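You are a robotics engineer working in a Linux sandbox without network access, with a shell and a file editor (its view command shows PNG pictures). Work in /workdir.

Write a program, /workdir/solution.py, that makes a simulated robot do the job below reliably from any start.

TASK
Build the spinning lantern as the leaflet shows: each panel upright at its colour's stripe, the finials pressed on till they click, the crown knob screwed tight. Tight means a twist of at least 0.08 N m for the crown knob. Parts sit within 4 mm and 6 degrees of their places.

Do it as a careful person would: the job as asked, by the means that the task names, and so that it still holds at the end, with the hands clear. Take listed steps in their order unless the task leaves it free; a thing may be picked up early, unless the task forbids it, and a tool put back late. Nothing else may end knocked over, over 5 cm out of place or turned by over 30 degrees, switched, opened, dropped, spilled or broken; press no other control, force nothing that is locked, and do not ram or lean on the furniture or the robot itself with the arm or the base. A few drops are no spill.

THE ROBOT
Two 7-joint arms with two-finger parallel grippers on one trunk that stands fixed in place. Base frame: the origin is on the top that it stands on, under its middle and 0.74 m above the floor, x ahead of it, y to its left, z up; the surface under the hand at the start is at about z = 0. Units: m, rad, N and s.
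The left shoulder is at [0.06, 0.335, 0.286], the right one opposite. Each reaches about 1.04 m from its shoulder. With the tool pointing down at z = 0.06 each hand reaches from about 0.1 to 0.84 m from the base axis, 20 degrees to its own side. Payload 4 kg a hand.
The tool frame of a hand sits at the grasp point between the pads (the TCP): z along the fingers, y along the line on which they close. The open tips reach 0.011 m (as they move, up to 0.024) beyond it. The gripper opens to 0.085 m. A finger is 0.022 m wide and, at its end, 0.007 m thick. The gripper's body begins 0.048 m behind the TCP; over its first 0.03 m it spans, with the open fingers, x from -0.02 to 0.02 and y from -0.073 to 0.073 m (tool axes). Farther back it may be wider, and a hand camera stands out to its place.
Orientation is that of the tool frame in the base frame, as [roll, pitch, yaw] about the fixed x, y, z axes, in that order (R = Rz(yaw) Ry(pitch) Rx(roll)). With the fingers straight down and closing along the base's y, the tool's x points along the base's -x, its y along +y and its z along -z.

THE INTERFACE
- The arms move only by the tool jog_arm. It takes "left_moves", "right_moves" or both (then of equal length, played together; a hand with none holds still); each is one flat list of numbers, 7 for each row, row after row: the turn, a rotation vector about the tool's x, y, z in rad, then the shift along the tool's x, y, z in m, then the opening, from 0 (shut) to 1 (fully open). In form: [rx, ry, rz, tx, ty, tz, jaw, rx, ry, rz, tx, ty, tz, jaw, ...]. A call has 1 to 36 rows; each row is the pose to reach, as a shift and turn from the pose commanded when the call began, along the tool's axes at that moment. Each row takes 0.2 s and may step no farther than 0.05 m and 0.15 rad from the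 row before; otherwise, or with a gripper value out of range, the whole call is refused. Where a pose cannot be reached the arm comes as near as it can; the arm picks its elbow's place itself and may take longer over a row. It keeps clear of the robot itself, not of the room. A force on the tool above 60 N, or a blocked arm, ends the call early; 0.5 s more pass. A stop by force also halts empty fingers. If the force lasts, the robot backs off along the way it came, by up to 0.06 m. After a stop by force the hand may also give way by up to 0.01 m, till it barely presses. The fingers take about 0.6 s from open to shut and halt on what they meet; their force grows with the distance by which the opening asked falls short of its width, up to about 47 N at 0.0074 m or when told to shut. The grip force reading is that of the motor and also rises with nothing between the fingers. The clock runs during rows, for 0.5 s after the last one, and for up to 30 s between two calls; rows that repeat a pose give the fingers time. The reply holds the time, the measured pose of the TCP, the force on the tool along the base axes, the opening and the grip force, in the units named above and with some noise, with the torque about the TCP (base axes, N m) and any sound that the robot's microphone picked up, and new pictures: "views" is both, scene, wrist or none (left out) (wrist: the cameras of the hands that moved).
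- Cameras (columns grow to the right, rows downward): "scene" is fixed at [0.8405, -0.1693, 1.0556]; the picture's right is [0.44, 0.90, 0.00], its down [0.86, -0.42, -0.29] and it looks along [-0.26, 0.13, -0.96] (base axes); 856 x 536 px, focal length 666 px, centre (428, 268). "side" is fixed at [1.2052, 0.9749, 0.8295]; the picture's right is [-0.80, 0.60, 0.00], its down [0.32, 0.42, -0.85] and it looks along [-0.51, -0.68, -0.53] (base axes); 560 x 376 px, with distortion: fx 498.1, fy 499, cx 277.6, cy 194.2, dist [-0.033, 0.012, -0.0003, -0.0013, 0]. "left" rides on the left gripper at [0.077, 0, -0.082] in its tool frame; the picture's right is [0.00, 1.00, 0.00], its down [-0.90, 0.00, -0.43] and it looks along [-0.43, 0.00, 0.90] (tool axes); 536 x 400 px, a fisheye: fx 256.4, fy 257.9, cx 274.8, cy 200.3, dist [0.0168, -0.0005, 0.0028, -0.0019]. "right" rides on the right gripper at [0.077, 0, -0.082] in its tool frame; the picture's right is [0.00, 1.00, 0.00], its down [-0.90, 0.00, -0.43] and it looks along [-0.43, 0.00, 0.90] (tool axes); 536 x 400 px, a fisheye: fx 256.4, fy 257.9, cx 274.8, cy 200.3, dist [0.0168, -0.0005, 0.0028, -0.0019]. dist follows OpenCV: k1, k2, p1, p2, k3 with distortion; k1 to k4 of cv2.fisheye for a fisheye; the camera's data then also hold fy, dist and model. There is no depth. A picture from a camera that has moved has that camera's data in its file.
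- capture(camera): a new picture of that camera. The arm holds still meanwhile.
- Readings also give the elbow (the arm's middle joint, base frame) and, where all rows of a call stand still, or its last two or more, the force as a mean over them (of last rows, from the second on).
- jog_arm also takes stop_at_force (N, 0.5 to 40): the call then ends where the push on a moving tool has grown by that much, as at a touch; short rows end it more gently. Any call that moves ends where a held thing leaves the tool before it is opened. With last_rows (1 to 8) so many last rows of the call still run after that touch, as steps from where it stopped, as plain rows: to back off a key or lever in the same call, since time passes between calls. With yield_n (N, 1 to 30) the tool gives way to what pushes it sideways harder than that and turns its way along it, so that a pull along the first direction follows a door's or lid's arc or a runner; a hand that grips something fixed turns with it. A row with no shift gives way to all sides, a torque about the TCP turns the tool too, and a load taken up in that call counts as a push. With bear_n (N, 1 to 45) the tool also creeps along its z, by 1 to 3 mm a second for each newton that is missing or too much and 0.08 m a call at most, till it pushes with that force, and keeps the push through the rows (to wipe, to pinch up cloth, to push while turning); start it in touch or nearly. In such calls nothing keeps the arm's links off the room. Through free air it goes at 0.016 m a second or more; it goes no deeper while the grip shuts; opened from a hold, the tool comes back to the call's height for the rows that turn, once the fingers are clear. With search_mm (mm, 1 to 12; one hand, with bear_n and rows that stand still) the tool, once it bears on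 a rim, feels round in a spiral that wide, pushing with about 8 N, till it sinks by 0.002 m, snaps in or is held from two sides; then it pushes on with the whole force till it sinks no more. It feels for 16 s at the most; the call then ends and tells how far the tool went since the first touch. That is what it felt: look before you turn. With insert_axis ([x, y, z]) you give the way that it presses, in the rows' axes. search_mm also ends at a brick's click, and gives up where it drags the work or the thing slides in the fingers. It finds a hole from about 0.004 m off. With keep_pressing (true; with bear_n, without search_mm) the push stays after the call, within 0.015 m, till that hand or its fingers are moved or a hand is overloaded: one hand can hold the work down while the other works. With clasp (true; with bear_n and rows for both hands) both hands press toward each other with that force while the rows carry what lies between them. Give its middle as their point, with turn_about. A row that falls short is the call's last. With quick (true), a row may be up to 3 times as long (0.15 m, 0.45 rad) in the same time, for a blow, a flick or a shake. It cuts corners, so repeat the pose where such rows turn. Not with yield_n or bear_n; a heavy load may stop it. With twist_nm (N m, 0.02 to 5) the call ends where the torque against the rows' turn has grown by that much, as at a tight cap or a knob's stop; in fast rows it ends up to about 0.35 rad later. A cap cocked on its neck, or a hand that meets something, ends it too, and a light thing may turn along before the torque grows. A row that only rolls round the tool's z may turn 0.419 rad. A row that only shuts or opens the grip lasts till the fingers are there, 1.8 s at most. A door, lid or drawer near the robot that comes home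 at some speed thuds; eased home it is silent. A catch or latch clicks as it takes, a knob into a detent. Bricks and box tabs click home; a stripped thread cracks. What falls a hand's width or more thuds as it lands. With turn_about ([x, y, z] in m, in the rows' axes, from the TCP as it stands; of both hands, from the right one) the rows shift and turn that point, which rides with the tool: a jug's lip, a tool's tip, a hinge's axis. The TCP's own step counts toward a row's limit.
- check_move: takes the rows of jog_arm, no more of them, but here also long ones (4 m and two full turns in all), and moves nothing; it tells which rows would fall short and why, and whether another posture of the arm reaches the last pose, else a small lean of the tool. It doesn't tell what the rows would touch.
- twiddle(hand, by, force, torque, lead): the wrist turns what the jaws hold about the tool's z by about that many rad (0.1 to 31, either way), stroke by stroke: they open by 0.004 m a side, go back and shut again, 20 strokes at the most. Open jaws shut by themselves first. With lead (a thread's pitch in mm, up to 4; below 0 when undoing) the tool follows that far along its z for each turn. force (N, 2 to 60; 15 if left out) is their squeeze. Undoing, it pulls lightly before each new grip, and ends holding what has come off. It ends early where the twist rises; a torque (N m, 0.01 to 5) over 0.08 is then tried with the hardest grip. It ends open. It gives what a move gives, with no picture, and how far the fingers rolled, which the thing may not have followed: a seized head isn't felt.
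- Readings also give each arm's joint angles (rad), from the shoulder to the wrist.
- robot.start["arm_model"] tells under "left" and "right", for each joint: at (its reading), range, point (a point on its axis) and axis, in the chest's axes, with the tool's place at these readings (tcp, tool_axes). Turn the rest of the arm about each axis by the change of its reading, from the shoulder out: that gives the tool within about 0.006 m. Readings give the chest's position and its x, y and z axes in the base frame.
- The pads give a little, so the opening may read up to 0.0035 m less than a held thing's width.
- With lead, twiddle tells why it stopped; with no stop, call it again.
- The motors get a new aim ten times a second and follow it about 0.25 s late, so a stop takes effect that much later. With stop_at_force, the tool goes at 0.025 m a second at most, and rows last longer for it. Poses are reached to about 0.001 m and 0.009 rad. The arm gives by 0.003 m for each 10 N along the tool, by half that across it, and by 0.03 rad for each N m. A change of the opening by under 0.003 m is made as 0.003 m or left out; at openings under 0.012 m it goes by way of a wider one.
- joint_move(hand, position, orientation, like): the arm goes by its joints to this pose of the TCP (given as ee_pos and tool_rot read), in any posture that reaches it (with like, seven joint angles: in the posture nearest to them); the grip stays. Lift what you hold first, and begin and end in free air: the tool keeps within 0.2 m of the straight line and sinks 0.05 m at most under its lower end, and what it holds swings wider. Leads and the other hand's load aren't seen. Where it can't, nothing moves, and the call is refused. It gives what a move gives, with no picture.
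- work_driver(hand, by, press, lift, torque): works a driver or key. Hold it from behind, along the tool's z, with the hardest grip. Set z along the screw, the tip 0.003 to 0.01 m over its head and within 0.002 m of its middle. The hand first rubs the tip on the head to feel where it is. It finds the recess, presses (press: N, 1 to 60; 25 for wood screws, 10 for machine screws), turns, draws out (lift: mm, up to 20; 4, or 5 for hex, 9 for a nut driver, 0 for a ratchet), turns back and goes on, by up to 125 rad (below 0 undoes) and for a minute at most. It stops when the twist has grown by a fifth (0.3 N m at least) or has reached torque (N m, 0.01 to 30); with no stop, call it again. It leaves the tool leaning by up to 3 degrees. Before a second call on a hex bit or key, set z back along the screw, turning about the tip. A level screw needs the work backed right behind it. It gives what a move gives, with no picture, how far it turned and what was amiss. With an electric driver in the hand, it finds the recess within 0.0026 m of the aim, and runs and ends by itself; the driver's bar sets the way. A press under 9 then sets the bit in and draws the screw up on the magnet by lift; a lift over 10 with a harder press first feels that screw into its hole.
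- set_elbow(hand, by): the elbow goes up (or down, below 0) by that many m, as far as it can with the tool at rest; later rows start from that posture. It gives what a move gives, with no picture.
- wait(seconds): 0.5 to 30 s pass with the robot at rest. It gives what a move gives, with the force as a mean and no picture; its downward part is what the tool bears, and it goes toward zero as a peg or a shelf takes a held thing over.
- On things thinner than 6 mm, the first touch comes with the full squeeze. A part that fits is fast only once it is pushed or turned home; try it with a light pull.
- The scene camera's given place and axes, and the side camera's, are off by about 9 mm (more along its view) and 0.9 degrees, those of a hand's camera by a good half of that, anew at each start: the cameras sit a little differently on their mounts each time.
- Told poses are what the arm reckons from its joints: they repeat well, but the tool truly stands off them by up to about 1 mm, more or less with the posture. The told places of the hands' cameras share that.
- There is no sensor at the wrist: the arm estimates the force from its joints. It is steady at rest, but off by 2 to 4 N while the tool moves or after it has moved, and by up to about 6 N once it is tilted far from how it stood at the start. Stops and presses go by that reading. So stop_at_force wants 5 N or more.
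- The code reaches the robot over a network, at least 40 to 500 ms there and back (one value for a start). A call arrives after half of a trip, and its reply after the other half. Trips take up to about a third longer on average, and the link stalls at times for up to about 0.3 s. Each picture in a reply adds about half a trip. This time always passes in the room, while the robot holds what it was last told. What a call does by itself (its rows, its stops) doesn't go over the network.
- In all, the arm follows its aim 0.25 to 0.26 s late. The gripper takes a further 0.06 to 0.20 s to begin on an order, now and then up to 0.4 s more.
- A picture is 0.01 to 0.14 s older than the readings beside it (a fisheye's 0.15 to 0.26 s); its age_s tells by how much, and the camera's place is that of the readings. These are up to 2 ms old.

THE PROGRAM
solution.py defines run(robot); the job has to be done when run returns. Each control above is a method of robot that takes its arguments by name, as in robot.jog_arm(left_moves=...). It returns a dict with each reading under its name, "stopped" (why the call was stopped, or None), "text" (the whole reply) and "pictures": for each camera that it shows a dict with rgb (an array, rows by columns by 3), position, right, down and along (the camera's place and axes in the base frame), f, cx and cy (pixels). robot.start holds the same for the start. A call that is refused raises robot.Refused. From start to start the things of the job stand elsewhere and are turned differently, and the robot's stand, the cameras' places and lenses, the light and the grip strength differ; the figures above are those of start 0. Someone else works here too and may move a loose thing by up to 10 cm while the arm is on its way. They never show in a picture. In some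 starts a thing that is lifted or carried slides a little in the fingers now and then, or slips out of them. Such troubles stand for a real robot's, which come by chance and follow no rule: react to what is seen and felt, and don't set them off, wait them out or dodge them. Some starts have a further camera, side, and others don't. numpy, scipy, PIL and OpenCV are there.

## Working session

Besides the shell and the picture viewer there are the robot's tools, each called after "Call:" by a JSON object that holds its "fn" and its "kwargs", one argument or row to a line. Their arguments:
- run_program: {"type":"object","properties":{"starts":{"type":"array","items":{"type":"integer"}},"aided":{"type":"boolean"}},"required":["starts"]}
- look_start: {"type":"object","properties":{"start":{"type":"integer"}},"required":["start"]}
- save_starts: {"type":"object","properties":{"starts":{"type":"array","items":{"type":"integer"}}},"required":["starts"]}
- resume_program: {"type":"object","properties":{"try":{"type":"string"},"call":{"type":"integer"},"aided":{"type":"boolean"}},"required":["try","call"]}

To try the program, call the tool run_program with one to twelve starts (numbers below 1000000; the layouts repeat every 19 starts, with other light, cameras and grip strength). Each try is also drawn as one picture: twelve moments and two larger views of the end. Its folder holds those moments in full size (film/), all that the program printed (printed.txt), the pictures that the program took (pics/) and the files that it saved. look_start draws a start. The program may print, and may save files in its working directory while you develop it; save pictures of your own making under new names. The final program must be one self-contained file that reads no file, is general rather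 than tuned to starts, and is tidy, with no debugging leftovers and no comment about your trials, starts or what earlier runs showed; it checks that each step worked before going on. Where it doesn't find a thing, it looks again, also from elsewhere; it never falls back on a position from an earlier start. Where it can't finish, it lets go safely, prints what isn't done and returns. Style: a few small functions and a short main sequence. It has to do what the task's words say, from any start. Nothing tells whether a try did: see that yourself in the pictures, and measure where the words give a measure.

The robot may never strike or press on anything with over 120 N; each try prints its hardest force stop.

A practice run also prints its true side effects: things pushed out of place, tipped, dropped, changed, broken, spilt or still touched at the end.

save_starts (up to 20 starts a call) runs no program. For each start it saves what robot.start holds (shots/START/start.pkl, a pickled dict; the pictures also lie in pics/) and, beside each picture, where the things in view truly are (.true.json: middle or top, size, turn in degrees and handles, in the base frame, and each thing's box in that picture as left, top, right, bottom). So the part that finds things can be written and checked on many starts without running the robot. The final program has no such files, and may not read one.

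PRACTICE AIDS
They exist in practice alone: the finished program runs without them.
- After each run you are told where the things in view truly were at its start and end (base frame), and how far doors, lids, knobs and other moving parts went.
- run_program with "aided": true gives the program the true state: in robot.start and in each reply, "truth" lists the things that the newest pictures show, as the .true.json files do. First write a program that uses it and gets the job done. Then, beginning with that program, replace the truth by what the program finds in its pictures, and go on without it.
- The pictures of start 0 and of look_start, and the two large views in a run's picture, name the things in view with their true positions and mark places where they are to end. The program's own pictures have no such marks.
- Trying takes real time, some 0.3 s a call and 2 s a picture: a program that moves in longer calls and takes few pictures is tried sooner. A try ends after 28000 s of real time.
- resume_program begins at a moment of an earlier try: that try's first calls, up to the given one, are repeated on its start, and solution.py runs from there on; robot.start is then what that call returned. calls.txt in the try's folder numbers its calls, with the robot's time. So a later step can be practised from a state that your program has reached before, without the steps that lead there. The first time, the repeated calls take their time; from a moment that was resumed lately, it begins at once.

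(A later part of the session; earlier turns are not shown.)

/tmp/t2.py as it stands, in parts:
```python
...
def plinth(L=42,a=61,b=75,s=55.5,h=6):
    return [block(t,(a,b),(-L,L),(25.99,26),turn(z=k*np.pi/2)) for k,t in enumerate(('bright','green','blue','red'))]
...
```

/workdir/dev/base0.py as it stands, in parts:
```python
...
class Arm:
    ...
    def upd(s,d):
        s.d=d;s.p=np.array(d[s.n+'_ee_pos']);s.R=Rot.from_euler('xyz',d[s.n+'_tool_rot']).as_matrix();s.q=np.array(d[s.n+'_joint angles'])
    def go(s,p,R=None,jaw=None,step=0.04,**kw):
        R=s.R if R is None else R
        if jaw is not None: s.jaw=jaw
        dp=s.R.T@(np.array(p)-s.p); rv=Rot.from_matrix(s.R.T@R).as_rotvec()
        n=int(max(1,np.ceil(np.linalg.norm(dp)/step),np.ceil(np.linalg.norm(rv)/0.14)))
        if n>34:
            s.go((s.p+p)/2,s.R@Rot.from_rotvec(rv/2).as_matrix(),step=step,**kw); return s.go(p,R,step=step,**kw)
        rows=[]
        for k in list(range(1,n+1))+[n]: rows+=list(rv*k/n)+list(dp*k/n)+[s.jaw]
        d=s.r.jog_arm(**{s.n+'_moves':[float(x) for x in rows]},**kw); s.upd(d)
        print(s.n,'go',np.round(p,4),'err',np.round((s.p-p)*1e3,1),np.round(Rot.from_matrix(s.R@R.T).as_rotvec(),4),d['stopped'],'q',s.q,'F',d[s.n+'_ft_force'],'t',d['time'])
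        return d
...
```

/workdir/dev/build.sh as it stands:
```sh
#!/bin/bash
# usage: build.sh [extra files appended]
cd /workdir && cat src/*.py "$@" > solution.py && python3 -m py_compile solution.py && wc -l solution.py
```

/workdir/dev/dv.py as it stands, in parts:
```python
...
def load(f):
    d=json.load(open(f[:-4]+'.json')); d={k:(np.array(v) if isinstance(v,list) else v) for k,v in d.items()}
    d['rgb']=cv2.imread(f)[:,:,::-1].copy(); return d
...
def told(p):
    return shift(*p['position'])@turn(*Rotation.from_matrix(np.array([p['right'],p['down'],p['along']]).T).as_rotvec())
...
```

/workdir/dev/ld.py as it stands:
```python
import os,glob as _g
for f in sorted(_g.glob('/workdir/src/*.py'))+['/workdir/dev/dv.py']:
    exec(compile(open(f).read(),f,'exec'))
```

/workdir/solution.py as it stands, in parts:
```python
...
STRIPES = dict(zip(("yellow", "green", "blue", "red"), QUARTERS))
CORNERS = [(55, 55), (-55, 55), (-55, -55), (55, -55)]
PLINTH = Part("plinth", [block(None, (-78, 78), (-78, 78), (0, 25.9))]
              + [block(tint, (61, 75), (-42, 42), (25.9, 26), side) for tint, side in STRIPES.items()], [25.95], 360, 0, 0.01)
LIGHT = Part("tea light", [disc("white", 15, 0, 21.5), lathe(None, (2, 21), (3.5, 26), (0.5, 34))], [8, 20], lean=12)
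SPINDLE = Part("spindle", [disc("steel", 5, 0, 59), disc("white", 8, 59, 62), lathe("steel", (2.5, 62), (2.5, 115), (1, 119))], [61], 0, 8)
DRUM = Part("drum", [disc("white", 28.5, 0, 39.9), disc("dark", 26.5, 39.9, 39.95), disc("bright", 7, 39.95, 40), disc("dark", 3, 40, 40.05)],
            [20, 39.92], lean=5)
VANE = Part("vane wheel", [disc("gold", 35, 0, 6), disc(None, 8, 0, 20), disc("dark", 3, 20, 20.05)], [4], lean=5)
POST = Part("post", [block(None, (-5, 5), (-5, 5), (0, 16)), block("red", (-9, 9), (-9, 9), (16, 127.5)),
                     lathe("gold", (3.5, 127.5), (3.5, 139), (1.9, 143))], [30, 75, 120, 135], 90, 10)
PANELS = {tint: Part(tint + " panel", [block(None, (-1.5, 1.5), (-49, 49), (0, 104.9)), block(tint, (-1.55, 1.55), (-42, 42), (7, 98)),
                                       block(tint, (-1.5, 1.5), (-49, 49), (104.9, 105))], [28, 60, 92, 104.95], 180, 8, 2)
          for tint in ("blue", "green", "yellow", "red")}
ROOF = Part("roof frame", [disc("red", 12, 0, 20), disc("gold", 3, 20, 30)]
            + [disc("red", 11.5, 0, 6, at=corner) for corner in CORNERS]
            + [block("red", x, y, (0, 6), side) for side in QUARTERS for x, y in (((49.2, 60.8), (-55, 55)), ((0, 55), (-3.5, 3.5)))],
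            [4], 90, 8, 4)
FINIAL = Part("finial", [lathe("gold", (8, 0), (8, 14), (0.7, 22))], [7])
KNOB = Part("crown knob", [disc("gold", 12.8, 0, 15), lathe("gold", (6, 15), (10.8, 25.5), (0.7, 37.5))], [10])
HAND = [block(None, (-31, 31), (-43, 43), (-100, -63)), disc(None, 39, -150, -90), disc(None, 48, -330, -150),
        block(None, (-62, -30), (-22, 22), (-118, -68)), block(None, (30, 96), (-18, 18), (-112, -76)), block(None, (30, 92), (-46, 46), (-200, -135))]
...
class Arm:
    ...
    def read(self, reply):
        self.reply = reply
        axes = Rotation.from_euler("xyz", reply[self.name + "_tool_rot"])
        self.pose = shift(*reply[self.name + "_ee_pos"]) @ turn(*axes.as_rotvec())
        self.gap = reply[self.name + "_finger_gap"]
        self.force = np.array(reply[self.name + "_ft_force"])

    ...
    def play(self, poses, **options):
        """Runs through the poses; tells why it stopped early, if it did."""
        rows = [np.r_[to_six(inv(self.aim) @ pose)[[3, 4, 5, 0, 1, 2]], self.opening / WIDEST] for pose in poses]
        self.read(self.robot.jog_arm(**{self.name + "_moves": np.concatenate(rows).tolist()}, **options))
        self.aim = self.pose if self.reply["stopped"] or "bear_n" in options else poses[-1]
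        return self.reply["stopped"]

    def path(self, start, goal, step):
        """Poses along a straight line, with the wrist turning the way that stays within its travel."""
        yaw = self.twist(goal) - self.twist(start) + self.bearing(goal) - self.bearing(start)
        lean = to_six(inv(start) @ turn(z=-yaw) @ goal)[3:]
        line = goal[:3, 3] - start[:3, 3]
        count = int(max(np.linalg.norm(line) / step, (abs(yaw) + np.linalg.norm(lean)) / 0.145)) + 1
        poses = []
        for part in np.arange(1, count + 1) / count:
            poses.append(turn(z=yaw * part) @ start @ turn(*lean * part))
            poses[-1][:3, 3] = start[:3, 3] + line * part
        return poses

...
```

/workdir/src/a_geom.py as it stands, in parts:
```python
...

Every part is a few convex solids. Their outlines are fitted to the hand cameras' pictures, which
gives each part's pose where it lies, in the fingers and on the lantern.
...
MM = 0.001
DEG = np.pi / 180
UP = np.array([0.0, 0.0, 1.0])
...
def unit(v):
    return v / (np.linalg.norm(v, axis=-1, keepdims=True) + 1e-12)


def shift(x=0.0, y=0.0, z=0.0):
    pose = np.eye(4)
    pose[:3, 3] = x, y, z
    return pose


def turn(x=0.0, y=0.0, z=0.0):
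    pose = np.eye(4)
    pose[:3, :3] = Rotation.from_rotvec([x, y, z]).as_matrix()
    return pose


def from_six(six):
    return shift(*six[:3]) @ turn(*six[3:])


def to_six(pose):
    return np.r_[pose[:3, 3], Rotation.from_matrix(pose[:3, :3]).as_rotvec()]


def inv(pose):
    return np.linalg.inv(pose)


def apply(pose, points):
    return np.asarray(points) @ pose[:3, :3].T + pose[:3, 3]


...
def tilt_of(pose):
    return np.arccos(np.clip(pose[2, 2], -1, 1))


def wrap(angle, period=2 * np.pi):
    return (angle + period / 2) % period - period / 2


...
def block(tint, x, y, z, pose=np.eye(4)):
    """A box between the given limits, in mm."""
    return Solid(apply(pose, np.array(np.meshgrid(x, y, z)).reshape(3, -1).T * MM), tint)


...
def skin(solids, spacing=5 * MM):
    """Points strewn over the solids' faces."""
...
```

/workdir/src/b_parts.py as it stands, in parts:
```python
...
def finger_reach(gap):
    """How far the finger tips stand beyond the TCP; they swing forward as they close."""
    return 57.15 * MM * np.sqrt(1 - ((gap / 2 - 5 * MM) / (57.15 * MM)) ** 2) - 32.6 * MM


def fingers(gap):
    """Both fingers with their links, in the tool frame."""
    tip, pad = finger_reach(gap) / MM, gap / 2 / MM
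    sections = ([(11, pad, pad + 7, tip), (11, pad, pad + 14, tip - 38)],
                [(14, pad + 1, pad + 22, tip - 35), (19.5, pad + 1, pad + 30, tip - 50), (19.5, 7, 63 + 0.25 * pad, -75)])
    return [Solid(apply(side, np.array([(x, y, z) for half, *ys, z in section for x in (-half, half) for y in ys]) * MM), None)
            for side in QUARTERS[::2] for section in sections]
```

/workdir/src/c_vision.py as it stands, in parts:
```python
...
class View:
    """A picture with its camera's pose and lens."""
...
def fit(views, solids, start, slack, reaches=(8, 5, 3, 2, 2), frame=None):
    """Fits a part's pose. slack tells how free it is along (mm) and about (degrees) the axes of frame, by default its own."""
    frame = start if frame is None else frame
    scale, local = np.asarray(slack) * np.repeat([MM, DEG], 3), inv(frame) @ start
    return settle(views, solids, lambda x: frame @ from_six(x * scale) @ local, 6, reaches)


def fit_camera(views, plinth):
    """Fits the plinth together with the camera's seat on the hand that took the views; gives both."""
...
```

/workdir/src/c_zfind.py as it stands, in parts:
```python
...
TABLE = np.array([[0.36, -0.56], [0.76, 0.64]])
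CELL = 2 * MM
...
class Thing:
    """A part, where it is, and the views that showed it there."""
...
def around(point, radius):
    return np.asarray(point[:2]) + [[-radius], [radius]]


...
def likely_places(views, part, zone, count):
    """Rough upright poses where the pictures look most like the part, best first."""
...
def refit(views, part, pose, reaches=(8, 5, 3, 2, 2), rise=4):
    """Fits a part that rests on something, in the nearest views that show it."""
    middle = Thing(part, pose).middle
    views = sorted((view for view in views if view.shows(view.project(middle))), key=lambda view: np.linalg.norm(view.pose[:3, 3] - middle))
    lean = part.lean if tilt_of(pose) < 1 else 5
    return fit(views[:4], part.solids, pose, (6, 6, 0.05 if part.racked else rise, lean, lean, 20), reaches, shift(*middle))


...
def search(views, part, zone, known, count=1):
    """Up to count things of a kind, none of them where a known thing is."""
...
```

View /tmp/a.png

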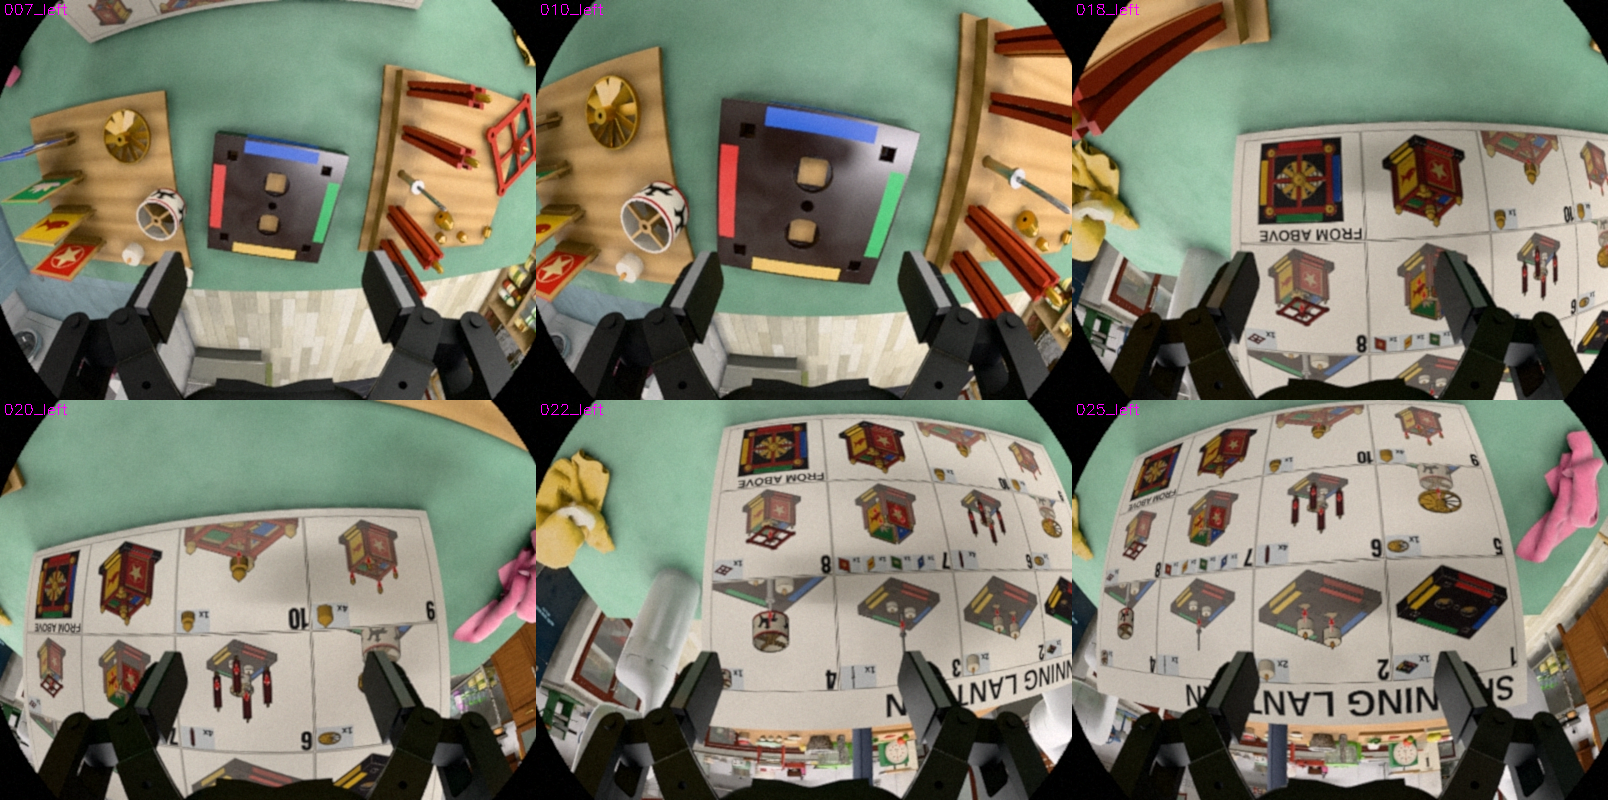

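```bash
cd /workdir; cat > src/d_arm.py <<'EOF'


# ---------------------------------------------------------------- arms

WIDEST = 0.085
DOWN = turn(y=np.pi)
MOUNT = shift(0.077, 0, -0.0815) @ turn(y=-25.5 * DEG) @ turn(z=np.pi / 2)
UPPER_ARM, FOREARM, WRIST = 0.421, 0.314, 0.31


def hand_pose(position, yaw):
    """The fingers straight down; at yaw 0 the camera is on the robot's side."""
    return shift(*position) @ turn(z=yaw) @ DOWN


def raised(pose, height):
    return shift(z=height) @ pose


class Arm:
    """One arm with its gripper and camera. aim is the pose that it was last told."""

    def __init__(self, robot, name):
        self.robot, self.name = robot, name
        self.side = 1 if name == "left" else -1
        self.shoulder = np.array([0.06, 0.335 * self.side, 0.286])
        self.rest = hand_pose((0.45, 0.46 * self.side, 0.32), np.pi)
        self.camera, self.opening, self.load = MOUNT, WIDEST, None
        self.read(robot.start)
        self.aim = self.pose

    def read(self, reply):
        self.reply = reply
        axes = Rotation.from_euler("xyz", reply[self.name + "_tool_rot"])
        self.pose = shift(*reply[self.name + "_ee_pos"]) @ turn(*axes.as_rotvec())
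        self.gap = reply[self.name + "_finger_gap"]
        self.force = np.array(reply[self.name + "_ft_force"])

    def posture(self, pose):
        """With the elbow up: the wrist's distance and bearing from the shoulder, its bend, and its twist from mid-travel."""
        span = apply(pose, (0, 0, -WRIST)) - self.shoulder
        stretch, bearing = np.linalg.norm(span), np.arctan2(span[1], span[0])
        slope = np.arcsin(span[2] / stretch) - np.arccos(np.clip((stretch ** 2 + FOREARM ** 2 - UPPER_ARM ** 2) / (2 * stretch * FOREARM), -1, 1))
        forearm = np.array([np.cos(bearing), np.sin(bearing), np.tan(slope)]) * np.cos(slope) @ pose[:3, :3]
        return stretch, bearing, np.arccos(np.clip(forearm[2], -1, 1)), np.arctan2(forearm[1], forearm[0])

    def strain(self, pose):
        """0 for an easy pose, 10 and more for one at the arm's limits or with the wrist beyond the table's side."""
        stretch, _, bend, twist = self.posture(pose)
        return (np.interp(stretch, (0.35, 0.42, 0.66, 0.7, 0.722, 0.735, 0.9), (10, 0, 0, 0.3, 1.5, 10, 50))
                + np.interp(bend, (0.25, 0.5, 1.8, 1.95, 2.05), (10, 0, 0, 1, 10))
                + np.interp(abs(twist), (0, 1.6, 2.3, 2.55, 2.7), (0, 0.05, 0.25, 1, 10))
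                + np.interp(abs(apply(pose, (0, 0, -WRIST))[1]), (0.5, 0.56), (0, 10)) * (self.side < 0))

    def play(self, poses, **options):
        """Runs through the poses; tells why it stopped early, if it did."""
        rows = [np.r_[to_six(inv(self.aim) @ pose)[[3, 4, 5, 0, 1, 2]], self.opening / WIDEST] for pose in poses]
        self.read(self.robot.jog_arm(**{self.name + "_moves": np.concatenate(rows).tolist()}, **options))
        stopped = self.reply["stopped"]
        if stopped and "line" in stopped and "bear_n" not in options:
            ends = [self.aim] + poses
            line = [pose for first, last in zip(ends, poses) for pose in self.path(first, last, 0.3 * MM)]
            self.aim = min(line, key=lambda pose: np.linalg.norm((pose - self.pose)[:3, 3]))
        else:
            self.aim = self.pose if stopped or "bear_n" in options else poses[-1]
        st(self, 'play%d %s' % (len(poses), options or ''))  #DBG
        return stopped

    def path(self, start, goal, step):
        """Poses along a straight line, with the wrist turning the way that stays within its travel."""
        change = np.subtract(self.posture(goal), self.posture(start))
        yaw = change[1] + change[3]
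        lean = to_six(inv(start) @ turn(z=-yaw) @ goal)[3:]
        line = goal[:3, 3] - start[:3, 3]
        count = int(max(np.linalg.norm(line) / step, (abs(yaw) + np.linalg.norm(lean)) / 0.145)) + 1
        poses = []
        for part in np.arange(1, count + 1) / count:
            poses.append(turn(z=yaw * part) @ start @ turn(*lean * part))
            poses[-1][:3, 3] = start[:3, 3] + line * part
        return poses

    def follow(self, poses, **options):
        """Plays any number of poses."""
        return any(self.play(poses[first:first + 36], **options) for first in range(0, len(poses), 36))

    def move(self, *goals, step=0.045):
        """Goes through the goals in straight lines through free air; tells whether it got there."""
        poses = [self.aim]
        for goal in goals:
            poses += self.path(poses[-1], goal, step) + [goal]
        self.follow(poses[1:])
        error = to_six(inv(self.aim) @ self.pose)
        self.aim = self.aim @ from_six(error * (1 if np.linalg.norm(error[:3]) > 1.5 * MM else 0.3))
        return np.linalg.norm((self.pose - goals[-1])[:3, 3]) < 5 * MM

    def feel(self, goal, slow=6 * MM, force=8):
        """Goes straight toward the goal, slowly at the last, till it touches; tells how far it is from there."""
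        line = (self.aim - goal)[:3, 3]
        near = shift(*unit(line) * min(slow, np.linalg.norm(line))) @ goal
        self.follow(self.path(self.aim, near, 5 * MM) + self.path(near, goal, 2 * MM), stop_at_force=force)
        return (self.pose - goal)[:3, 3] @ unit(line)

    def grip(self, opening):
        self.opening = float(np.clip(opening, 0, WIDEST))
        self.play([self.aim])

    def snap(self):
        view = View(self.robot.capture(camera=self.name)["pictures"][self.name], self.pose @ self.camera)
        view.tool, view.blockers = self.pose, [(fingers(self.gap), self.pose)]
        keep(self, view)  #DBG
        return view
EOF
cat > src/e_bench.py <<'EOF'


# ---------------------------------------------------------------- the bench

FIELD = np.array([[0.1, -0.7], [0.9, 0.8]])
HAND_SKIN = skin(HAND, 9 * MM)
RACKS = {POST: block(None, (-26, 26), (-26, 26), (0, 16)), **dict.fromkeys(PANELS.values(), block(None, (-12, 12), (-38, 38), (0, 20)))}


class Trouble(Exception):
    """A step that can't be finished."""


def cells(points):
    return tuple(((points[:, :2].clip(*FIELD) - FIELD[0]) / CELL).round().astype(int).T)


def depth_in(relief, points):
    """How far the points must rise to be over a relief."""
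    return np.max(relief[cells(points)] - points[:, 2])


class Bench:
    """The arms and all that stands before them."""

    def __init__(self, robot):
        self.robot, self.arms = robot, [Arm(robot, "right"), Arm(robot, "left")]
        self.plinth, self.loose, self.built = None, [], []
        # The leaflet leans back from the near edge of the work.
        x = np.arange(FIELD[0, 0], FIELD[1, 0] + CELL, CELL)
        self.ground = np.tile(np.interp(x, (0.27, 0.405), (0.28, 0))[:, None], cells(FIELD)[1][1] + 1).astype(np.float32)

    def relief(self, margin, without=None):
        """The height of everything over each spot, widened by the margin."""
        heights = self.ground.copy()
        for thing in self.loose + self.built:
            if thing is not without:
                np.maximum.at(heights, cells(thing.skin), thing.skin[:, 2])
        size = 2 * round(margin / CELL) + 1
        return cv2.dilate(heights, cv2.getStructuringElement(cv2.MORPH_ELLIPSE, (size, size)))

    def over(self, arm, poses):
        """The least height of the TCP at which the hand and its load are well clear of everything at these poses."""
        relief = self.relief(14 * MM)
        body = np.vstack([HAND_SKIN, skin(fingers(arm.gap)), skin(fingers(arm.opening))] + ([arm.load.skin] if arm.load else []))
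        return max(pose[2, 3] + depth_in(relief, apply(pose, body)) for pose in poses) + 14 * MM

    def travel(self, arm, goal):
        """Takes a hand up, across and down to the goal, or as near over it as is safe, once the other hand is out of the way."""
        for other in self.arms:
            if other is not arm and np.linalg.norm((other.aim - other.rest)[:3, 3]) > 0.02 and goal is not arm.rest:
                self.travel(other, other.rest)
        goal = raised(goal, max(0, self.over(arm, [goal]) - goal[2, 3]))
        level = self.over(arm, [arm.aim] + arm.path(arm.aim, goal, 0.015))
        corners = [raised(pose, level - pose[2, 3]) for pose in (arm.aim, goal) if level - pose[2, 3] > 2 * MM]
        return arm.move(*corners, goal)

    def look_from(self, arm, poses):
        views = []
        for pose in poses:
            self.travel(arm, pose)
            views.append(arm.snap())
        return views

    def calibrate(self, arm, seed):
        """Looks at the plinth from all round and at the arm's side of the table; fits the plinth and the hand camera's seat."""
        ring = [hand_pose(seed[:3, 3] + (0, 0, height), yaw * DEG * arm.side) @ shift(x=-back)
                for yaw, height, back in ((25, 0.26, 0), (100, 0.22, 0.02), (180, 0.2, 0.04), (265, 0.22, 0.02))]
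        views = self.look_from(arm, ring[:3])
        arm.move(raised(ring[2], -0.09))
        views.append(arm.snap())
        arm.move(ring[2])
        views += self.look_from(arm, ring[3:])
        start = likely_places(views, PLINTH, around(seed[:3, 3], 0.14), 1)
        views += self.look_from(arm, survey_poses(arm))
        found, arm.camera = fit_camera(views, start[0])
        log('calibrated', arm.name, s6(found.pose), found.support, s6(inv(MOUNT) @ arm.camera))  #DBG
        self.plinth = Thing(PLINTH, found.pose)
        return views

    def survey(self):
        """Finds the plinth and the loose parts."""
        picture = self.robot.start["pictures"]["scene"]
        camera = np.vstack([np.array([picture[key] for key in ("right", "down", "along", "position")]).T, (0, 0, 0, 1)])
        seed = likely_places([View(picture, camera)], PLINTH, TABLE, 1)[0]
        for arm in self.arms:
            arm.move(raised(arm.aim, max(0, 0.3 - arm.aim[2, 3])), hand_pose((0.47, 0.4 * arm.side, 0.3), 60 * DEG * arm.side))
        self.arms[1].rest, rest = self.arms[1].aim, self.arms[1].rest
        views = {self.arms[0]: self.calibrate(self.arms[0], seed)}
        self.arms[1].rest = rest
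        views[self.arms[1]] = self.calibrate(self.arms[1], seed)
        self.built = [self.plinth]
        for part, count in KIT.items():
            for arm in sorted(self.arms, key=lambda arm: arm.side * (-1 if part in (POST, ROOF, SPINDLE, KNOB, FINIAL) else 1)):
                self.note(part, views[arm], half_table(arm))

    def missing(self, part):
        return KIT[part] - sum(thing.part is part for thing in self.loose + self.built)

    def note(self, part, views, zone):
        """Adds the missing parts of a kind that the views show in the zone."""
        for thing in search(views, part, zone, self.loose + self.built, self.missing(part)) if self.missing(part) else []:
            log('found', part.name, s6(thing.pose), round(thing.support, 2))  #DBG
            self.loose.append(thing)
            if part in RACKS:
                rack = apply(thing.pose, skin([RACKS[part]], CELL))
                np.maximum.at(self.ground, cells(rack), rack[:, 2])


def survey_poses(arm):
    near, far = (0.22, 0.44) if arm.side > 0 else (-0.12, -0.32)
    return [hand_pose((x, y, 0.22), np.pi) for x, y in ((0.64, near), (0.5, near), (0.5, far), (0.64, far))]


def half_table(arm):
    return TABLE.clip((0, -0.05), None) if arm.side > 0 else TABLE.clip(None, (1, 0.15))
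EOF
cat > src/f_plan.py <<'EOF'


# ---------------------------------------------------------------- planning a grip

PINCH = 8 * MM  # from the finger tips to the middle of the grip
PLAY = 16 * MM  # by which the fingers open wider than a part
CROWDING = {2 * MM: 8, 4 * MM: 1.5, 8 * MM: 0.5, 14 * MM: 0.15}  # the cost of coming so near to another thing
CARRY = 0.17  # the height at which a part passes over all others


class Plan:
    """Which arm takes a thing, its hand's pose in the thing's frame, and the thing's pose at the goal."""

    def __init__(self, cost, arm, thing, grip, goal):
        self.cost, self.arm, self.thing, self.grip, self.goal = cost, arm, thing, grip, goal


def grip_pose(part, yaw, lean, aside=0.0):
    """The hand's pose in the part's frame, leaning about the line on which the fingers close."""
    height = part.tips + PINCH * np.cos(lean) + 11 * MM * abs(np.sin(lean))
    return turn(z=yaw) @ shift(aside, 0, height) @ turn(y=lean) @ DOWN @ shift(z=PINCH - finger_reach(part.width))


def grip_sets(part):
    """Lists of grips that differ in their yaw alone."""
    flat = part in PANELS.values()
    yaws = np.array([90, 270] if flat else range(0, 360, 90 if part is POST else 15)) * DEG
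    for lean in (0, 10, -10, 20, -20, 30, -30, 40, -40):
        for aside in (0, 20 * MM, -20 * MM) if flat else (0,):
            yield (lean / 30) ** 2 * (1.3 if lean > 0 else 1) + 15 * abs(aside), yaws, [grip_pose(part, yaw, lean * DEG, aside) for yaw in yaws]


class Rating:
    """Rates poses of the open hand by how near they come to other things."""

    def __init__(self, bench, thing):
        self.reliefs = [(bench.relief(margin, thing), cost) for margin, cost in CROWDING.items()]
        self.body = np.vstack([HAND_SKIN, skin(fingers(thing.part.width + PLAY), 4 * MM)])
        self.slack = np.where(np.arange(len(self.body)) < len(HAND_SKIN), 10 * MM, 0)

    def __call__(self, arm, pose, grip):
        hand = pose @ grip
        strain = max(arm.strain(hand), arm.strain(raised(hand, max(0, CARRY - pose[2, 3]))))
        if strain > 20:
            return strain + 10
        points = apply(hand, self.body) - self.slack[:, None] * UP
        spots = cells(points)
        return strain + 3 * abs(hand[2, 1]) + sum(cost for relief, cost in self.reliefs if np.any(relief[spots] > points[:, 2]))


def choose(bench, thing, goal):
    """The easiest way to bring a thing to the goal, or to a pose that looks the same."""
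    rate, period, plans = Rating(bench, thing), thing.part.period, []
    for arm in bench.arms:
        crossing = np.interp(thing.pose[1, 3] * arm.side, (-0.45, -0.3, 0, 0.1), (10, 2, 0.2, 0))
        for cost, yaws, grips in grip_sets(thing.part):
            if plans and crossing + cost > min(plan.cost for plan in plans):
                continue
            take, put = (np.array([rate(arm, pose, grip) for grip in grips]) for pose in (thing.pose, goal))
            turns = yaws - yaws[:, None]
            costs = take[:, None] + put + (1000 * np.abs(wrap(turns, period)) if period else 0)
            first, last = np.unravel_index(costs.argmin(), costs.shape)
            plans.append(Plan(crossing + cost + costs.min(), arm, thing, grips[first], goal @ turn(z=turns[first, last])))
    return min(plans, key=lambda plan: plan.cost)
EOF
cat > dev/dbg.py <<'EOF'


import pickle
def A(*a): return np.array(a,float)
def s6(p): 
    s=to_six(p); return '[%.1f %.1f %.1f | %.1f %.1f %.1f]'%(*(s[:3]*1e3),*(s[3:]/DEG))
np.set_printoptions(precision=4,suppress=True,linewidth=200)
NV=[0]
def keep(H,view):
    NV[0]+=1; view.n=NV[0]
    log('  view',NV[0],H.name)
    with open('views.pkl','ab') as f:
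        pickle.dump(dict(n=NV[0],rgb=view.rgb.astype(np.uint8),focal=view.focal,centre=view.centre,fisheye=view.fisheye,tool=view.tool,camera=H.camera,gap=H.gap,hand=H.name),f)
def note_fit(label,view,part,pose,found,blockers=None):
    log('  fit',label,part.name,'v%d'%view.n,'sup %.2f/%d'%(found.support,found.count),'d',s6(inv(pose)@found.pose),'at',s6(found.pose))
    with open('fits.pkl','ab') as f:
        pickle.dump(dict(label=label,n=view.n,part=part.name,start=pose,pose=found.pose,support=found.support,blockers=[([(s.points,s.tint) for s in b],w) for b,w in view.blockers]),f)
def log(*a):
    with open('log.txt','a') as f: print(*a,file=f)
KEYS=set()
def st(H,label=''):
    new={k:v for k,v in H.reply.items() if not k.startswith(('left','right','chest')) and k not in('stopped','text','time','pictures','truth') and v}
    q=H.reply[H.name+'_joint angles']
    log('   ',H.name[0],label,'t',H.reply['time'],'p',H.pose[:3,3],'err',s6(inv(H.aim)@H.pose),'gap',H.gap,H.reply[H.name+'_gripper_force'],'F',H.force,'q6 %.1f q7 %.1f ey %.2f'%(q[5],q[6],H.reply[H.name+'_elbow'][1]),(H.reply['stopped'] or '')[:150],new or '')
    if 'bear_n' in label or 'twiddle' in label or any(w in H.reply['text'] for w in('click','thud','crack','sound')): log('      TEXT',H.reply['text'].replace('\n',' | ')[:60],'...',' | '.join(l for l in H.reply['text'].split('\n') if not l.startswith(('left_','right_','chest','time')))[:500])
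EOF
cat > /tmp/p1.py <<'EOF'
exec(open('/workdir/dev/ld.py').read())
import time
def log(*a): pass
class FakeRobot:
    def __init__(s,k): s.start=pickle.load(open(f'/workdir/shots/{k}/start.pkl','rb'))
NAMES={'lantern plinth':PLINTH,'battery tea light':LIGHT,'lantern spindle':SPINDLE,'picture drum':DRUM,'vane wheel':VANE,'grooved post':POST,'roof frame':ROOF,'corner finial':FINIAL,**{f'{t} lantern panel':p for t,p in PANELS.items()}}
def bench_of(k):
    b=Bench(FakeRobot(k))
    for t in json.load(open(f'/workdir/shots/{k}/pics/000_scene.true.json'))['things']:
        p=NAMES.get(t['name'])
        if p is None: continue
        c=t['centre']; th=Thing(p,shift(c[0],c[1],c[2]-t['size'][2]/2)@turn(z=(t['yaw']+(90 if p in PANELS.values() else 0))*DEG))
        if p is PLINTH: b.plinth=th;b.built=[th]
        else: b.loose.append(th)
        if p in RACKS:
            rack = apply(th.pose, skin([RACKS[p]], CELL)); np.maximum.at(b.ground, cells(rack), rack[:, 2])
    return b
if __name__=='__main__':
  for k in map(int,sys.argv[1:]):
    b=bench_of(k); P=b.plinth.pose; t0=time.time()
    cs=sorted(CORNERS,key=lambda c:-np.linalg.norm(apply(P,A(*c,0)*MM)-b.arms[1].shoulder))
    seats=[(LIGHT,shift(s*.028,0,.022)) for s in(1,-1)]+[(SPINDLE,shift(z=.008)),(DRUM,shift(z=.07)),(VANE,shift(z=.11))]+[(POST,shift(*A(*c,10)*MM)) for c in cs]+[(p,STRIPES[t]@shift(.055,0,.026)) for t,p in PANELS.items()]+[(ROOF,shift(z=.1375))]+[(FINIAL,shift(*A(*c,143.5)*MM)) for c in cs]
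    out=[]
    for part,seat in seats:
        th=[t for t in b.loose if t.part is part]
        if not th: continue
        pl=min((choose(b,t,P@seat) for t in th),key=lambda p:p.cost)
        if part is not FINIAL: b.loose.remove(pl.thing)
        b.built.append(Thing(part,pl.goal))
        lean=np.arcsin(np.clip(-pl.grip[2,0],-1,1))/DEG
        out.append('%s%s%.1f%s'%(part.name[:2],pl.arm.name[0].upper(),pl.cost,'/%.0f'%-lean if abs(lean)>1 else ''))
    print(k,' '.join(out),'%.0fs'%(time.time()-t0))
EOF
python3 /tmp/p1.py $(seq 0 18)
```

```text
0 teR0.1/10 teR0.2 spL0.2 drR0.0 vaR0.0 poL0.7/20 poL0.3/10 poL0.1 poL0.0 blR1.0 grR1.3/20 yeR1.3/-20 reR1.2/10 roL0.0 fiL0.4/10 fiL0.3/10 fiL0.2 fiL0.2 2s
1 teR0.2/10 teR2.5/-40 spL0.0 drR0.2/10 vaR0.3/10 poL0.2/10 poL0.0 poL0.0 poL0.0 blR1.2/20 grL3.7/30 yeR1.3/10 reR1.3 roL0.0 fiL0.2 fiL0.2 fiL0.2 fiL0.2 2s
2 teR0.2/10 teR2.4/-10 spL0.3 drR0.2/10 vaR0.3/10 poL1.0/20 poL0.3/10 poL0.3/10 poL0.0 blR1.0/-10 grR0.7/10 yeR4.2/-40 reR1.3/10 roL0.2/-10 fiL0.6/10 fiL0.3 fiL0.3 fiL0.2 2s
3 teR0.2/10 teR3.0/-10 spL0.0 drR0.0 vaR0.0 poL0.5/10 poL0.2/10 poL0.1 poL0.0 blR0.6/-10 grR0.7/10 yeR1.9/-20 reR1.2/10 roL0.0 fiL0.3/10 fiL0.2 fiL0.2 fiL0.2 2s
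4 teR0.1 teR0.6/-10 spL0.0 drR0.3/10 vaR0.0 poL0.2/10 poL0.0 poL0.0 poL0.0 blR0.8/-10 grR1.1/-10 yeR1.0/-20 reR1.2 roL0.0 fiL0.2 fiL0.2 fiL0.2 fiL0.2 2s
5 teR0.2/10 teR0.2/10 spL0.3 drR0.1/10 vaR0.2/10 poL0.7/20 poL0.4/10 poL0.2 poL0.0 blR1.1/-20 grR1.1 yeR1.4/20 reR1.2/-20 roL0.1 fiL0.7/10 fiL0.5/10 fiL0.3 fiL0.3 2s
6 teR0.3/10 teR1.1/10 spL0.0 drR0.1/10 vaR0.2/10 poL0.2/10 poL0.1 poL0.0 poL0.0 blR1.4/-20 grR1.2/10 yeR1.1 reR1.2/10 roL0.0 fiL0.3 fiL0.2 fiL0.2 fiL0.2 2s
7 teR0.1/10 teR0.4 spL0.0 drR0.0 vaR0.0 poL0.2/10 poL0.1 poL0.0 poL0.0 blR0.9/10 grR1.4/20 yeR1.2/10 reR0.8/-10 roL0.1/-10 fiL0.2 fiL0.2 fiL0.2 fiL0.2 2s
8 teR0.4/10 teR3.9/-10 spL0.0 drL0.3/10 vaR0.3 poL0.0 poL0.0 poL0.0 poL0.2/10 blR1.2/20 grR1.3/-10 yeR1.1/-10 reR1.1 roL0.0 fiL0.2 fiL0.2 fiL0.2 fiL0.2 2s
9 teR0.2/10 teR1.9/-10 spL0.0 drR0.1 vaR0.2 poL0.1 poL0.0 poL0.0 poL0.2/10 blR0.7/10 grR0.9/-10 yeR1.2/10 reR1.0/-10 roL0.1/-10 fiL0.4 fiL0.3 fiL0.3 fiL0.4 2s
10 teR0.2/10 teR2.0 spL0.0 drR0.2/10 vaR0.4/10 poL0.2/10 poL0.0 poL0.0 poL0.0 blR1.1/10 grR2.4/-30 yeR1.2/10 reR0.7/10 roL0.0 fiL0.2 fiL0.2/-10 fiL0.2/-10 fiL0.2 2s
11 teR0.1/10 teR0.9 spL0.0 drR0.0 vaR0.0 poL0.3/10 poL0.0 poL0.0 poL0.0 blR1.7/20 grR0.6/-10 yeR1.0 reR1.2 roL0.1/-10 fiL0.2 fiL0.1/-10 fiL0.2 fiL0.2 2s
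12 teR0.2/10 teR1.0 spL0.0 drR0.2/10 vaR0.3 poL0.2/10 poL0.1 poL0.0 poL0.0 blR1.2/-20 grR1.0 yeR1.2/20 reR1.3/-20 roL0.1/-10 fiL10.4 fiL10.3 fiL10.3 fiL10.3 2s
13 teR1.1 teR4.6/10 spL0.0 drR0.2/10 vaR0.4/10 poL0.2/10 poL0.2/10 poL0.0 poL0.0 blR1.7/-20 grR1.3/-20 yeR1.2/10 reR2.4/-30 roL0.0 fiL0.2 fiL0.2 fiL0.2 fiL0.2 2s
14 teR0.2/10 teR0.3/10 spL0.0 drR0.0 vaR0.0 poL0.4/10 poL0.2/10 poL0.0 poL0.0 blR0.7/10 grR1.2/10 yeR0.9/-10 reR1.3 roL0.0 fiL0.3/10 fiL0.2 fiL0.2 fiL0.2 2s
15 teR0.1 teR0.6/-10 spL0.0 drR0.0 vaR0.0 poL0.4/10 poL0.2/10 poL0.0 poL0.0 blR1.3/-10 grR0.8/-10 yeR0.7/10 reR1.2/20 roL0.0 fiL0.3/10 fiL0.3 fiL0.2 fiL0.2 2s
16 teR0.2 teR0.9/-10 spL0.0 drR0.0 vaR0.0 poL0.2/10 poL0.0 poL0.0 poL0.1 blR1.0 grR1.0 yeR1.0 reR0.9/-10 roL0.0 fiL0.2 fiL0.2 fiL0.2 fiL0.2 2s
17 teR0.1 teR0.5/-10 spL0.0 drR0.0 vaR0.0 poL0.2/10 poL0.0 poL0.0 poL0.2/10 blR1.0 grR0.6/-10 yeR1.0 reR0.8/-10 roL0.0 fiL2.4 fiL2.3 fiL2.3 fiL2.3 2s
18 teR0.2/-10 teR0.2/-10 spL0.0 drR0.2/10 vaR0.0 poL0.2/10 poL0.0 poL0.0 poL0.1 blR1.0 grR0.6/-10 yeR1.0 reR1.0/-10 roL0.1/-10 fiL0.2 fiL0.2/-10 fiL0.2 fiL0.2/-10 2s
```

```bash
cd /workdir; cat > src/g_job.py <<'EOF'


# ---------------------------------------------------------------- picking and placing

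class Seat:
    """A part's place on the plinth. entry is how far above it the part meets what guides it: the hosts, or else the plinth."""

    def __init__(self, part, pose, entry, hosts=()):
        self.part, self.pose, self.entry, self.hosts, self.thing = part, pose, entry * MM, hosts, None


def screened(bench, arm, view, thing):
    """The view, with all that may hide the thing marked as such."""
    others = [other for other in bench.built + bench.loose if other is not thing and np.linalg.norm(other.middle - thing.middle) < 0.17]
    view.blockers = [(fingers(arm.gap), view.tool)] + [(other.part.solids, other.pose) for other in others if other.part is not PLINTH]
    if arm.load and arm.load is not thing:
        view.blockers.append((arm.load.part.solids, view.tool @ arm.load.pose))
    return view


def sight(bench, arm, thing):
    """Looks whether a loose thing is still there, and refines its pose."""
    view = screened(bench, arm, arm.snap(), thing)
    found = refit([view], thing.part, thing.pose, rise=1)
    note_fit('sight', view, thing.part, thing.pose, found)  #DBG
    if found.support < 0.5 or found.count < 25:
        return False
    both = refit([view] + thing.views, thing.part, found.pose, (3, 2, 2))
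    note_fit('both', view, thing.part, thing.pose, both)  #DBG
    still = np.linalg.norm(Thing(thing.part, both.pose).middle - Thing(thing.part, found.pose).middle) < 4 * MM and both.support > 0.5
    thing.pose, thing.views = (both.pose, thing.views + [view]) if still else (found.pose, [view])
    return True


def look_for(bench, arm, part, point):
    """Searches round a point for missing parts of a kind."""
    spots = [np.r_[point[:2] + step, 0.19].clip((0.47, -0.42, 0), (0.66, 0.5, 1)) for step in ((-0.06, -0.05), (-0.06, 0.05), (0.02, 0))]
    views = bench.look_from(arm, [hand_pose(spot, np.pi) for spot in spots])
    bench.note(part, views, around(point, 0.15).clip(*TABLE))


def grab(bench, plan):
    """Grips the thing as planned and lifts it a little; tells whether the hand has it."""
    arm, thing, part = plan.arm, plan.thing, plan.thing.part
    hand = thing.pose @ plan.grip
    back = unit(UP - hand[2, 1] * hand[:3, 1])
    clear = thing.skin[:, 2].max() - apply(hand, (0, 0, finger_reach(part.width)))[2] + 18 * MM
    arm.move(shift(*back * clear) @ hand)
    if arm.feel(hand, slow=0) < 2.5 * MM:
        arm.grip(part.width - 4 * MM if part is DRUM else 0)
        if -5 * MM < arm.gap - part.width < 2.5 * MM:
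            held = inv(arm.pose) @ thing.pose
            arm.move(shift(*back * 0.03) @ hand, step=0.012)
            if abs(arm.gap - part.width) < min(5 * MM, 0.8 * part.width):
                arm.load = Thing(part, plan_in_fingers(held, plan.grip))
                bench.loose.remove(thing)
                return True
    arm.grip(part.width + PLAY)
    arm.move(shift(*back * clear) @ hand, step=0.02)
    return False


def plan_in_fingers(held, grip):
    """The pose of a part in the tool frame once the fingers have centred and squared it."""
    error = to_six(held @ grip)
    return from_six(error * (1, 0, 1, 0, 1, 0)) @ inv(grip)


def pick(bench, part, goal):
    """Takes a part of the kind in the way that suits the goal; gives the plan."""
    for _ in range(6):
        things = [thing for thing in bench.loose if thing.part is part and tilt_of(thing.pose) < 1]
        if not things:
            raise Trouble(f"no {part.name} was found")
        plan = min((choose(bench, thing, goal) for thing in things), key=lambda plan: plan.cost)
        arm, thing = plan.arm, plan.thing
        log('PICK', part.name, arm.name, 'cost %.2f' % plan.cost, 'grip', s6(plan.grip), 'at', s6(thing.pose))  #DBG
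        arm.opening = min(part.width + PLAY, WIDEST)
        bench.travel(arm, raised(thing.pose @ plan.grip, part.size[2] - part.tips + 0.03))
        if not sight(bench, arm, thing):
            bench.loose.remove(thing)
            look_for(bench, arm, part, thing.middle)
        elif grab(bench, plan):
            return plan
    raise Trouble(f"the {part.name} could not be picked up")


def check_load(bench, arm, view):
    """Refines the pose of the part in the fingers; tells whether it is there."""
    load = arm.load
    view.blockers = [(fingers(arm.gap), view.tool)]
    pads = view.tool @ shift(z=finger_reach(arm.gap) - PINCH)
    found = fit([view], load.part.solids, view.tool @ load.pose, (1.5, 0.4, 1.5, 0.4, 2.5, 0.4), frame=pads)
    note_fit('load', view, load.part, view.tool @ load.pose, found)  #DBG
    log('   in hand change', s6(inv(pads) @ found.pose @ inv(view.tool @ load.pose) @ pads))  #DBG
    if found.support > 0.35:
        load.pose = inv(view.tool) @ found.pose
    return abs(arm.gap - load.part.width) < min(5 * MM, 0.8 * load.part.width)


def check_plinth(bench, arm, view):
    """Refines the plinth's pose, and with it that of all that is built on it."""
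    plinth = bench.plinth
    found = fit([screened(bench, arm, view, plinth)], PLINTH.solids, plinth.pose, (2, 2, 0.3, 0.05, 0.05, 1.5))
    note_fit('plinth', view, PLINTH, plinth.pose, found)  #DBG
    if found.support > 0.45 and found.count > 60:
        change = found.pose @ inv(plinth.pose)
        for thing in bench.built:
            thing.pose = change @ thing.pose


def host_offset(bench, arm, view, seat):
    """How far the tops of the seat's hosts stand off their places."""
    offsets = []
    for host in seat.hosts:
        thing, top = host.thing, (0, 0, host.part.size[2])
        found = fit([screened(bench, arm, view, thing)], thing.part.solids, thing.pose, (0.8, 0.8, 0.3, 0.7, 0.7, 2), (6, 4, 3, 2, 2))
        note_fit('host', view, thing.part, thing.pose, found)  #DBG
        if found.support > 0.4 and found.count > 15:
            thing.pose = found.pose
        offsets.append(apply(thing.pose, top) - apply(bench.plinth.pose @ host.pose, top))
    log('   offsets', np.array(offsets) * 1e3)  #DBG
    return np.mean(offsets, axis=0) * (1, 1, 0) if offsets else np.zeros(3)


def lower(arm, seat, home, offset):
    """Lowers the part into its seat, feeling for the way in if it stops short; gives how high it then stands over the seat."""
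    entry = shift(*offset) @ raised(home, seat.entry)
    arm.move(raised(entry, 14 * MM), raised(entry, 5 * MM), step=0.03)
    deep = raised(home, -8 * MM)
    for attempt in range(3):
        if seat.entry > 25 * MM and arm.pose[2, 3] > entry[2, 3] - 8 * MM:
            arm.feel(raised(entry, -8 * MM), slow=1)
        if not arm.reply["stopped"] or arm.pose[2, 3] < entry[2, 3] - 8 * MM:
            arm.feel(deep, slow=(14 if seat.entry > 25 * MM else 40) * MM)
        height = arm.pose[2, 3] - home[2, 3]
        log('   height %.1f' % (height * 1e3), 'lateral', (arm.pose - home)[:2, 3] * 1e3)  #DBG
        if height < 2.5 * MM or attempt == 2:
            return height
        arm.play([arm.aim] * 3, bear_n=10, search_mm=4, insert_axis=(-UP @ arm.aim[:3, :3]).tolist())
        deep = shift(*(arm.pose - deep)[:2, 3]) @ deep
        arm.move(raised(arm.pose, 1.5 * MM))


def place(bench, plan, seat):
    """Sets the held part into its seat and lets go."""
    arm, part = plan.arm, seat.part
    spot = inv(bench.plinth.pose) @ plan.goal
    hand = plan.goal @ plan.grip
    bench.travel(arm, shift(*unit(hand[:3, 0] * (1, 1, 0)) * -0.035) @ raised(hand, seat.entry + 0.02))
    view = arm.snap()
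    if not check_load(bench, arm, view):
        arm.load = None
        raise Trouble(f"the {part.name} slipped out of the fingers")
    check_plinth(bench, arm, view)
    offset = host_offset(bench, arm, view, seat)
    goal = bench.plinth.pose @ spot
    home = goal @ inv(arm.load.pose)
    arm.move(shift(*offset) @ raised(home, arm.aim[2, 3] - home[2, 3]))
    height = lower(arm, seat, home, offset)
    if part is FINIAL:
        arm.play([arm.aim] * 12, bear_n=45, insert_axis=(-UP @ arm.aim[:3, :3]).tolist())
        log('   pressed to %.1f' % ((arm.pose[2, 3] - home[2, 3]) * 1e3))  #DBG
        arm.move(raised(arm.pose, 1 * MM))
    if part is KNOB:
        for _ in range(3):
            arm.read(bench.robot.twiddle(hand=arm.name, by=31, force=30, torque=0.12, lead=1))
            arm.aim, arm.opening = arm.pose, arm.gap
            st(arm, 'twiddle')  #DBG
            if arm.reply["stopped"]:
                break
    seat.thing = Thing(part, raised(goal, height if abs(height) > 2.5 * MM else 0))
    arm.load = None
    bench.built.append(seat.thing)
    arm.grip(max(part.width + 10 * MM, 14 * MM))
    arm.move(raised(arm.aim, part.size[2] - part.tips + 0.025), step=0.02)
    view = screened(bench, arm, arm.snap(), seat.thing)
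    found = fit([view], part.solids, seat.thing.pose, (1.5, 1.5, 1.5, 1.5, 1.5, 3))
    note_fit('placed', view, part, seat.thing.pose, found)  #DBG


# ---------------------------------------------------------------- the leaflet

def leaflet(bench):
    """The seats in the leaflet's order; of like parts, the one farthest from the left shoulder comes first."""
    corners = sorted(CORNERS, key=lambda corner: -np.linalg.norm(apply(bench.plinth.pose, np.r_[corner, 0] * MM) - bench.arms[1].shoulder))
    lights = [Seat(LIGHT, shift(x * MM, 0, 22 * MM), 4) for x in (28, -28)]
    spindle = Seat(SPINDLE, shift(z=8 * MM), 18)
    drum = Seat(DRUM, shift(z=70 * MM), 57, [spindle])
    vane = Seat(VANE, shift(z=110 * MM), 17, [spindle])
    posts = [Seat(POST, shift(x * MM, y * MM, 10 * MM), 16) for x, y in corners]
    panels = [Seat(part, STRIPES[tint] @ shift(55 * MM, 0, 26 * MM), 111.5, [post for post in posts if post.pose[:3, 3] @ STRIPES[tint][:3, 0] > 0])
              for tint, part in PANELS.items()]
    roof = Seat(ROOF, shift(z=137.5 * MM), 15.5, posts)
    finials = [Seat(FINIAL, raised(post.pose, 133.5 * MM), 9.5, [post]) for post in posts]
    return [*lights, spindle, drum, vane, *posts, *panels, roof, *finials, Seat(KNOB, shift(z=157.5 * MM), 10, [roof])]


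def run(robot):
    bench = Bench(robot)
    try:
        bench.survey()
        for seat in leaflet(bench):
            place(bench, pick(bench, seat.part, bench.plinth.pose @ seat.pose), seat)
    except Trouble as trouble:
        print("Not done:", trouble)
    for arm in bench.arms:
        bench.travel(arm, arm.rest)
EOF
dev/build.sh dev/dbg.py
```

```text
988 solution.py
```

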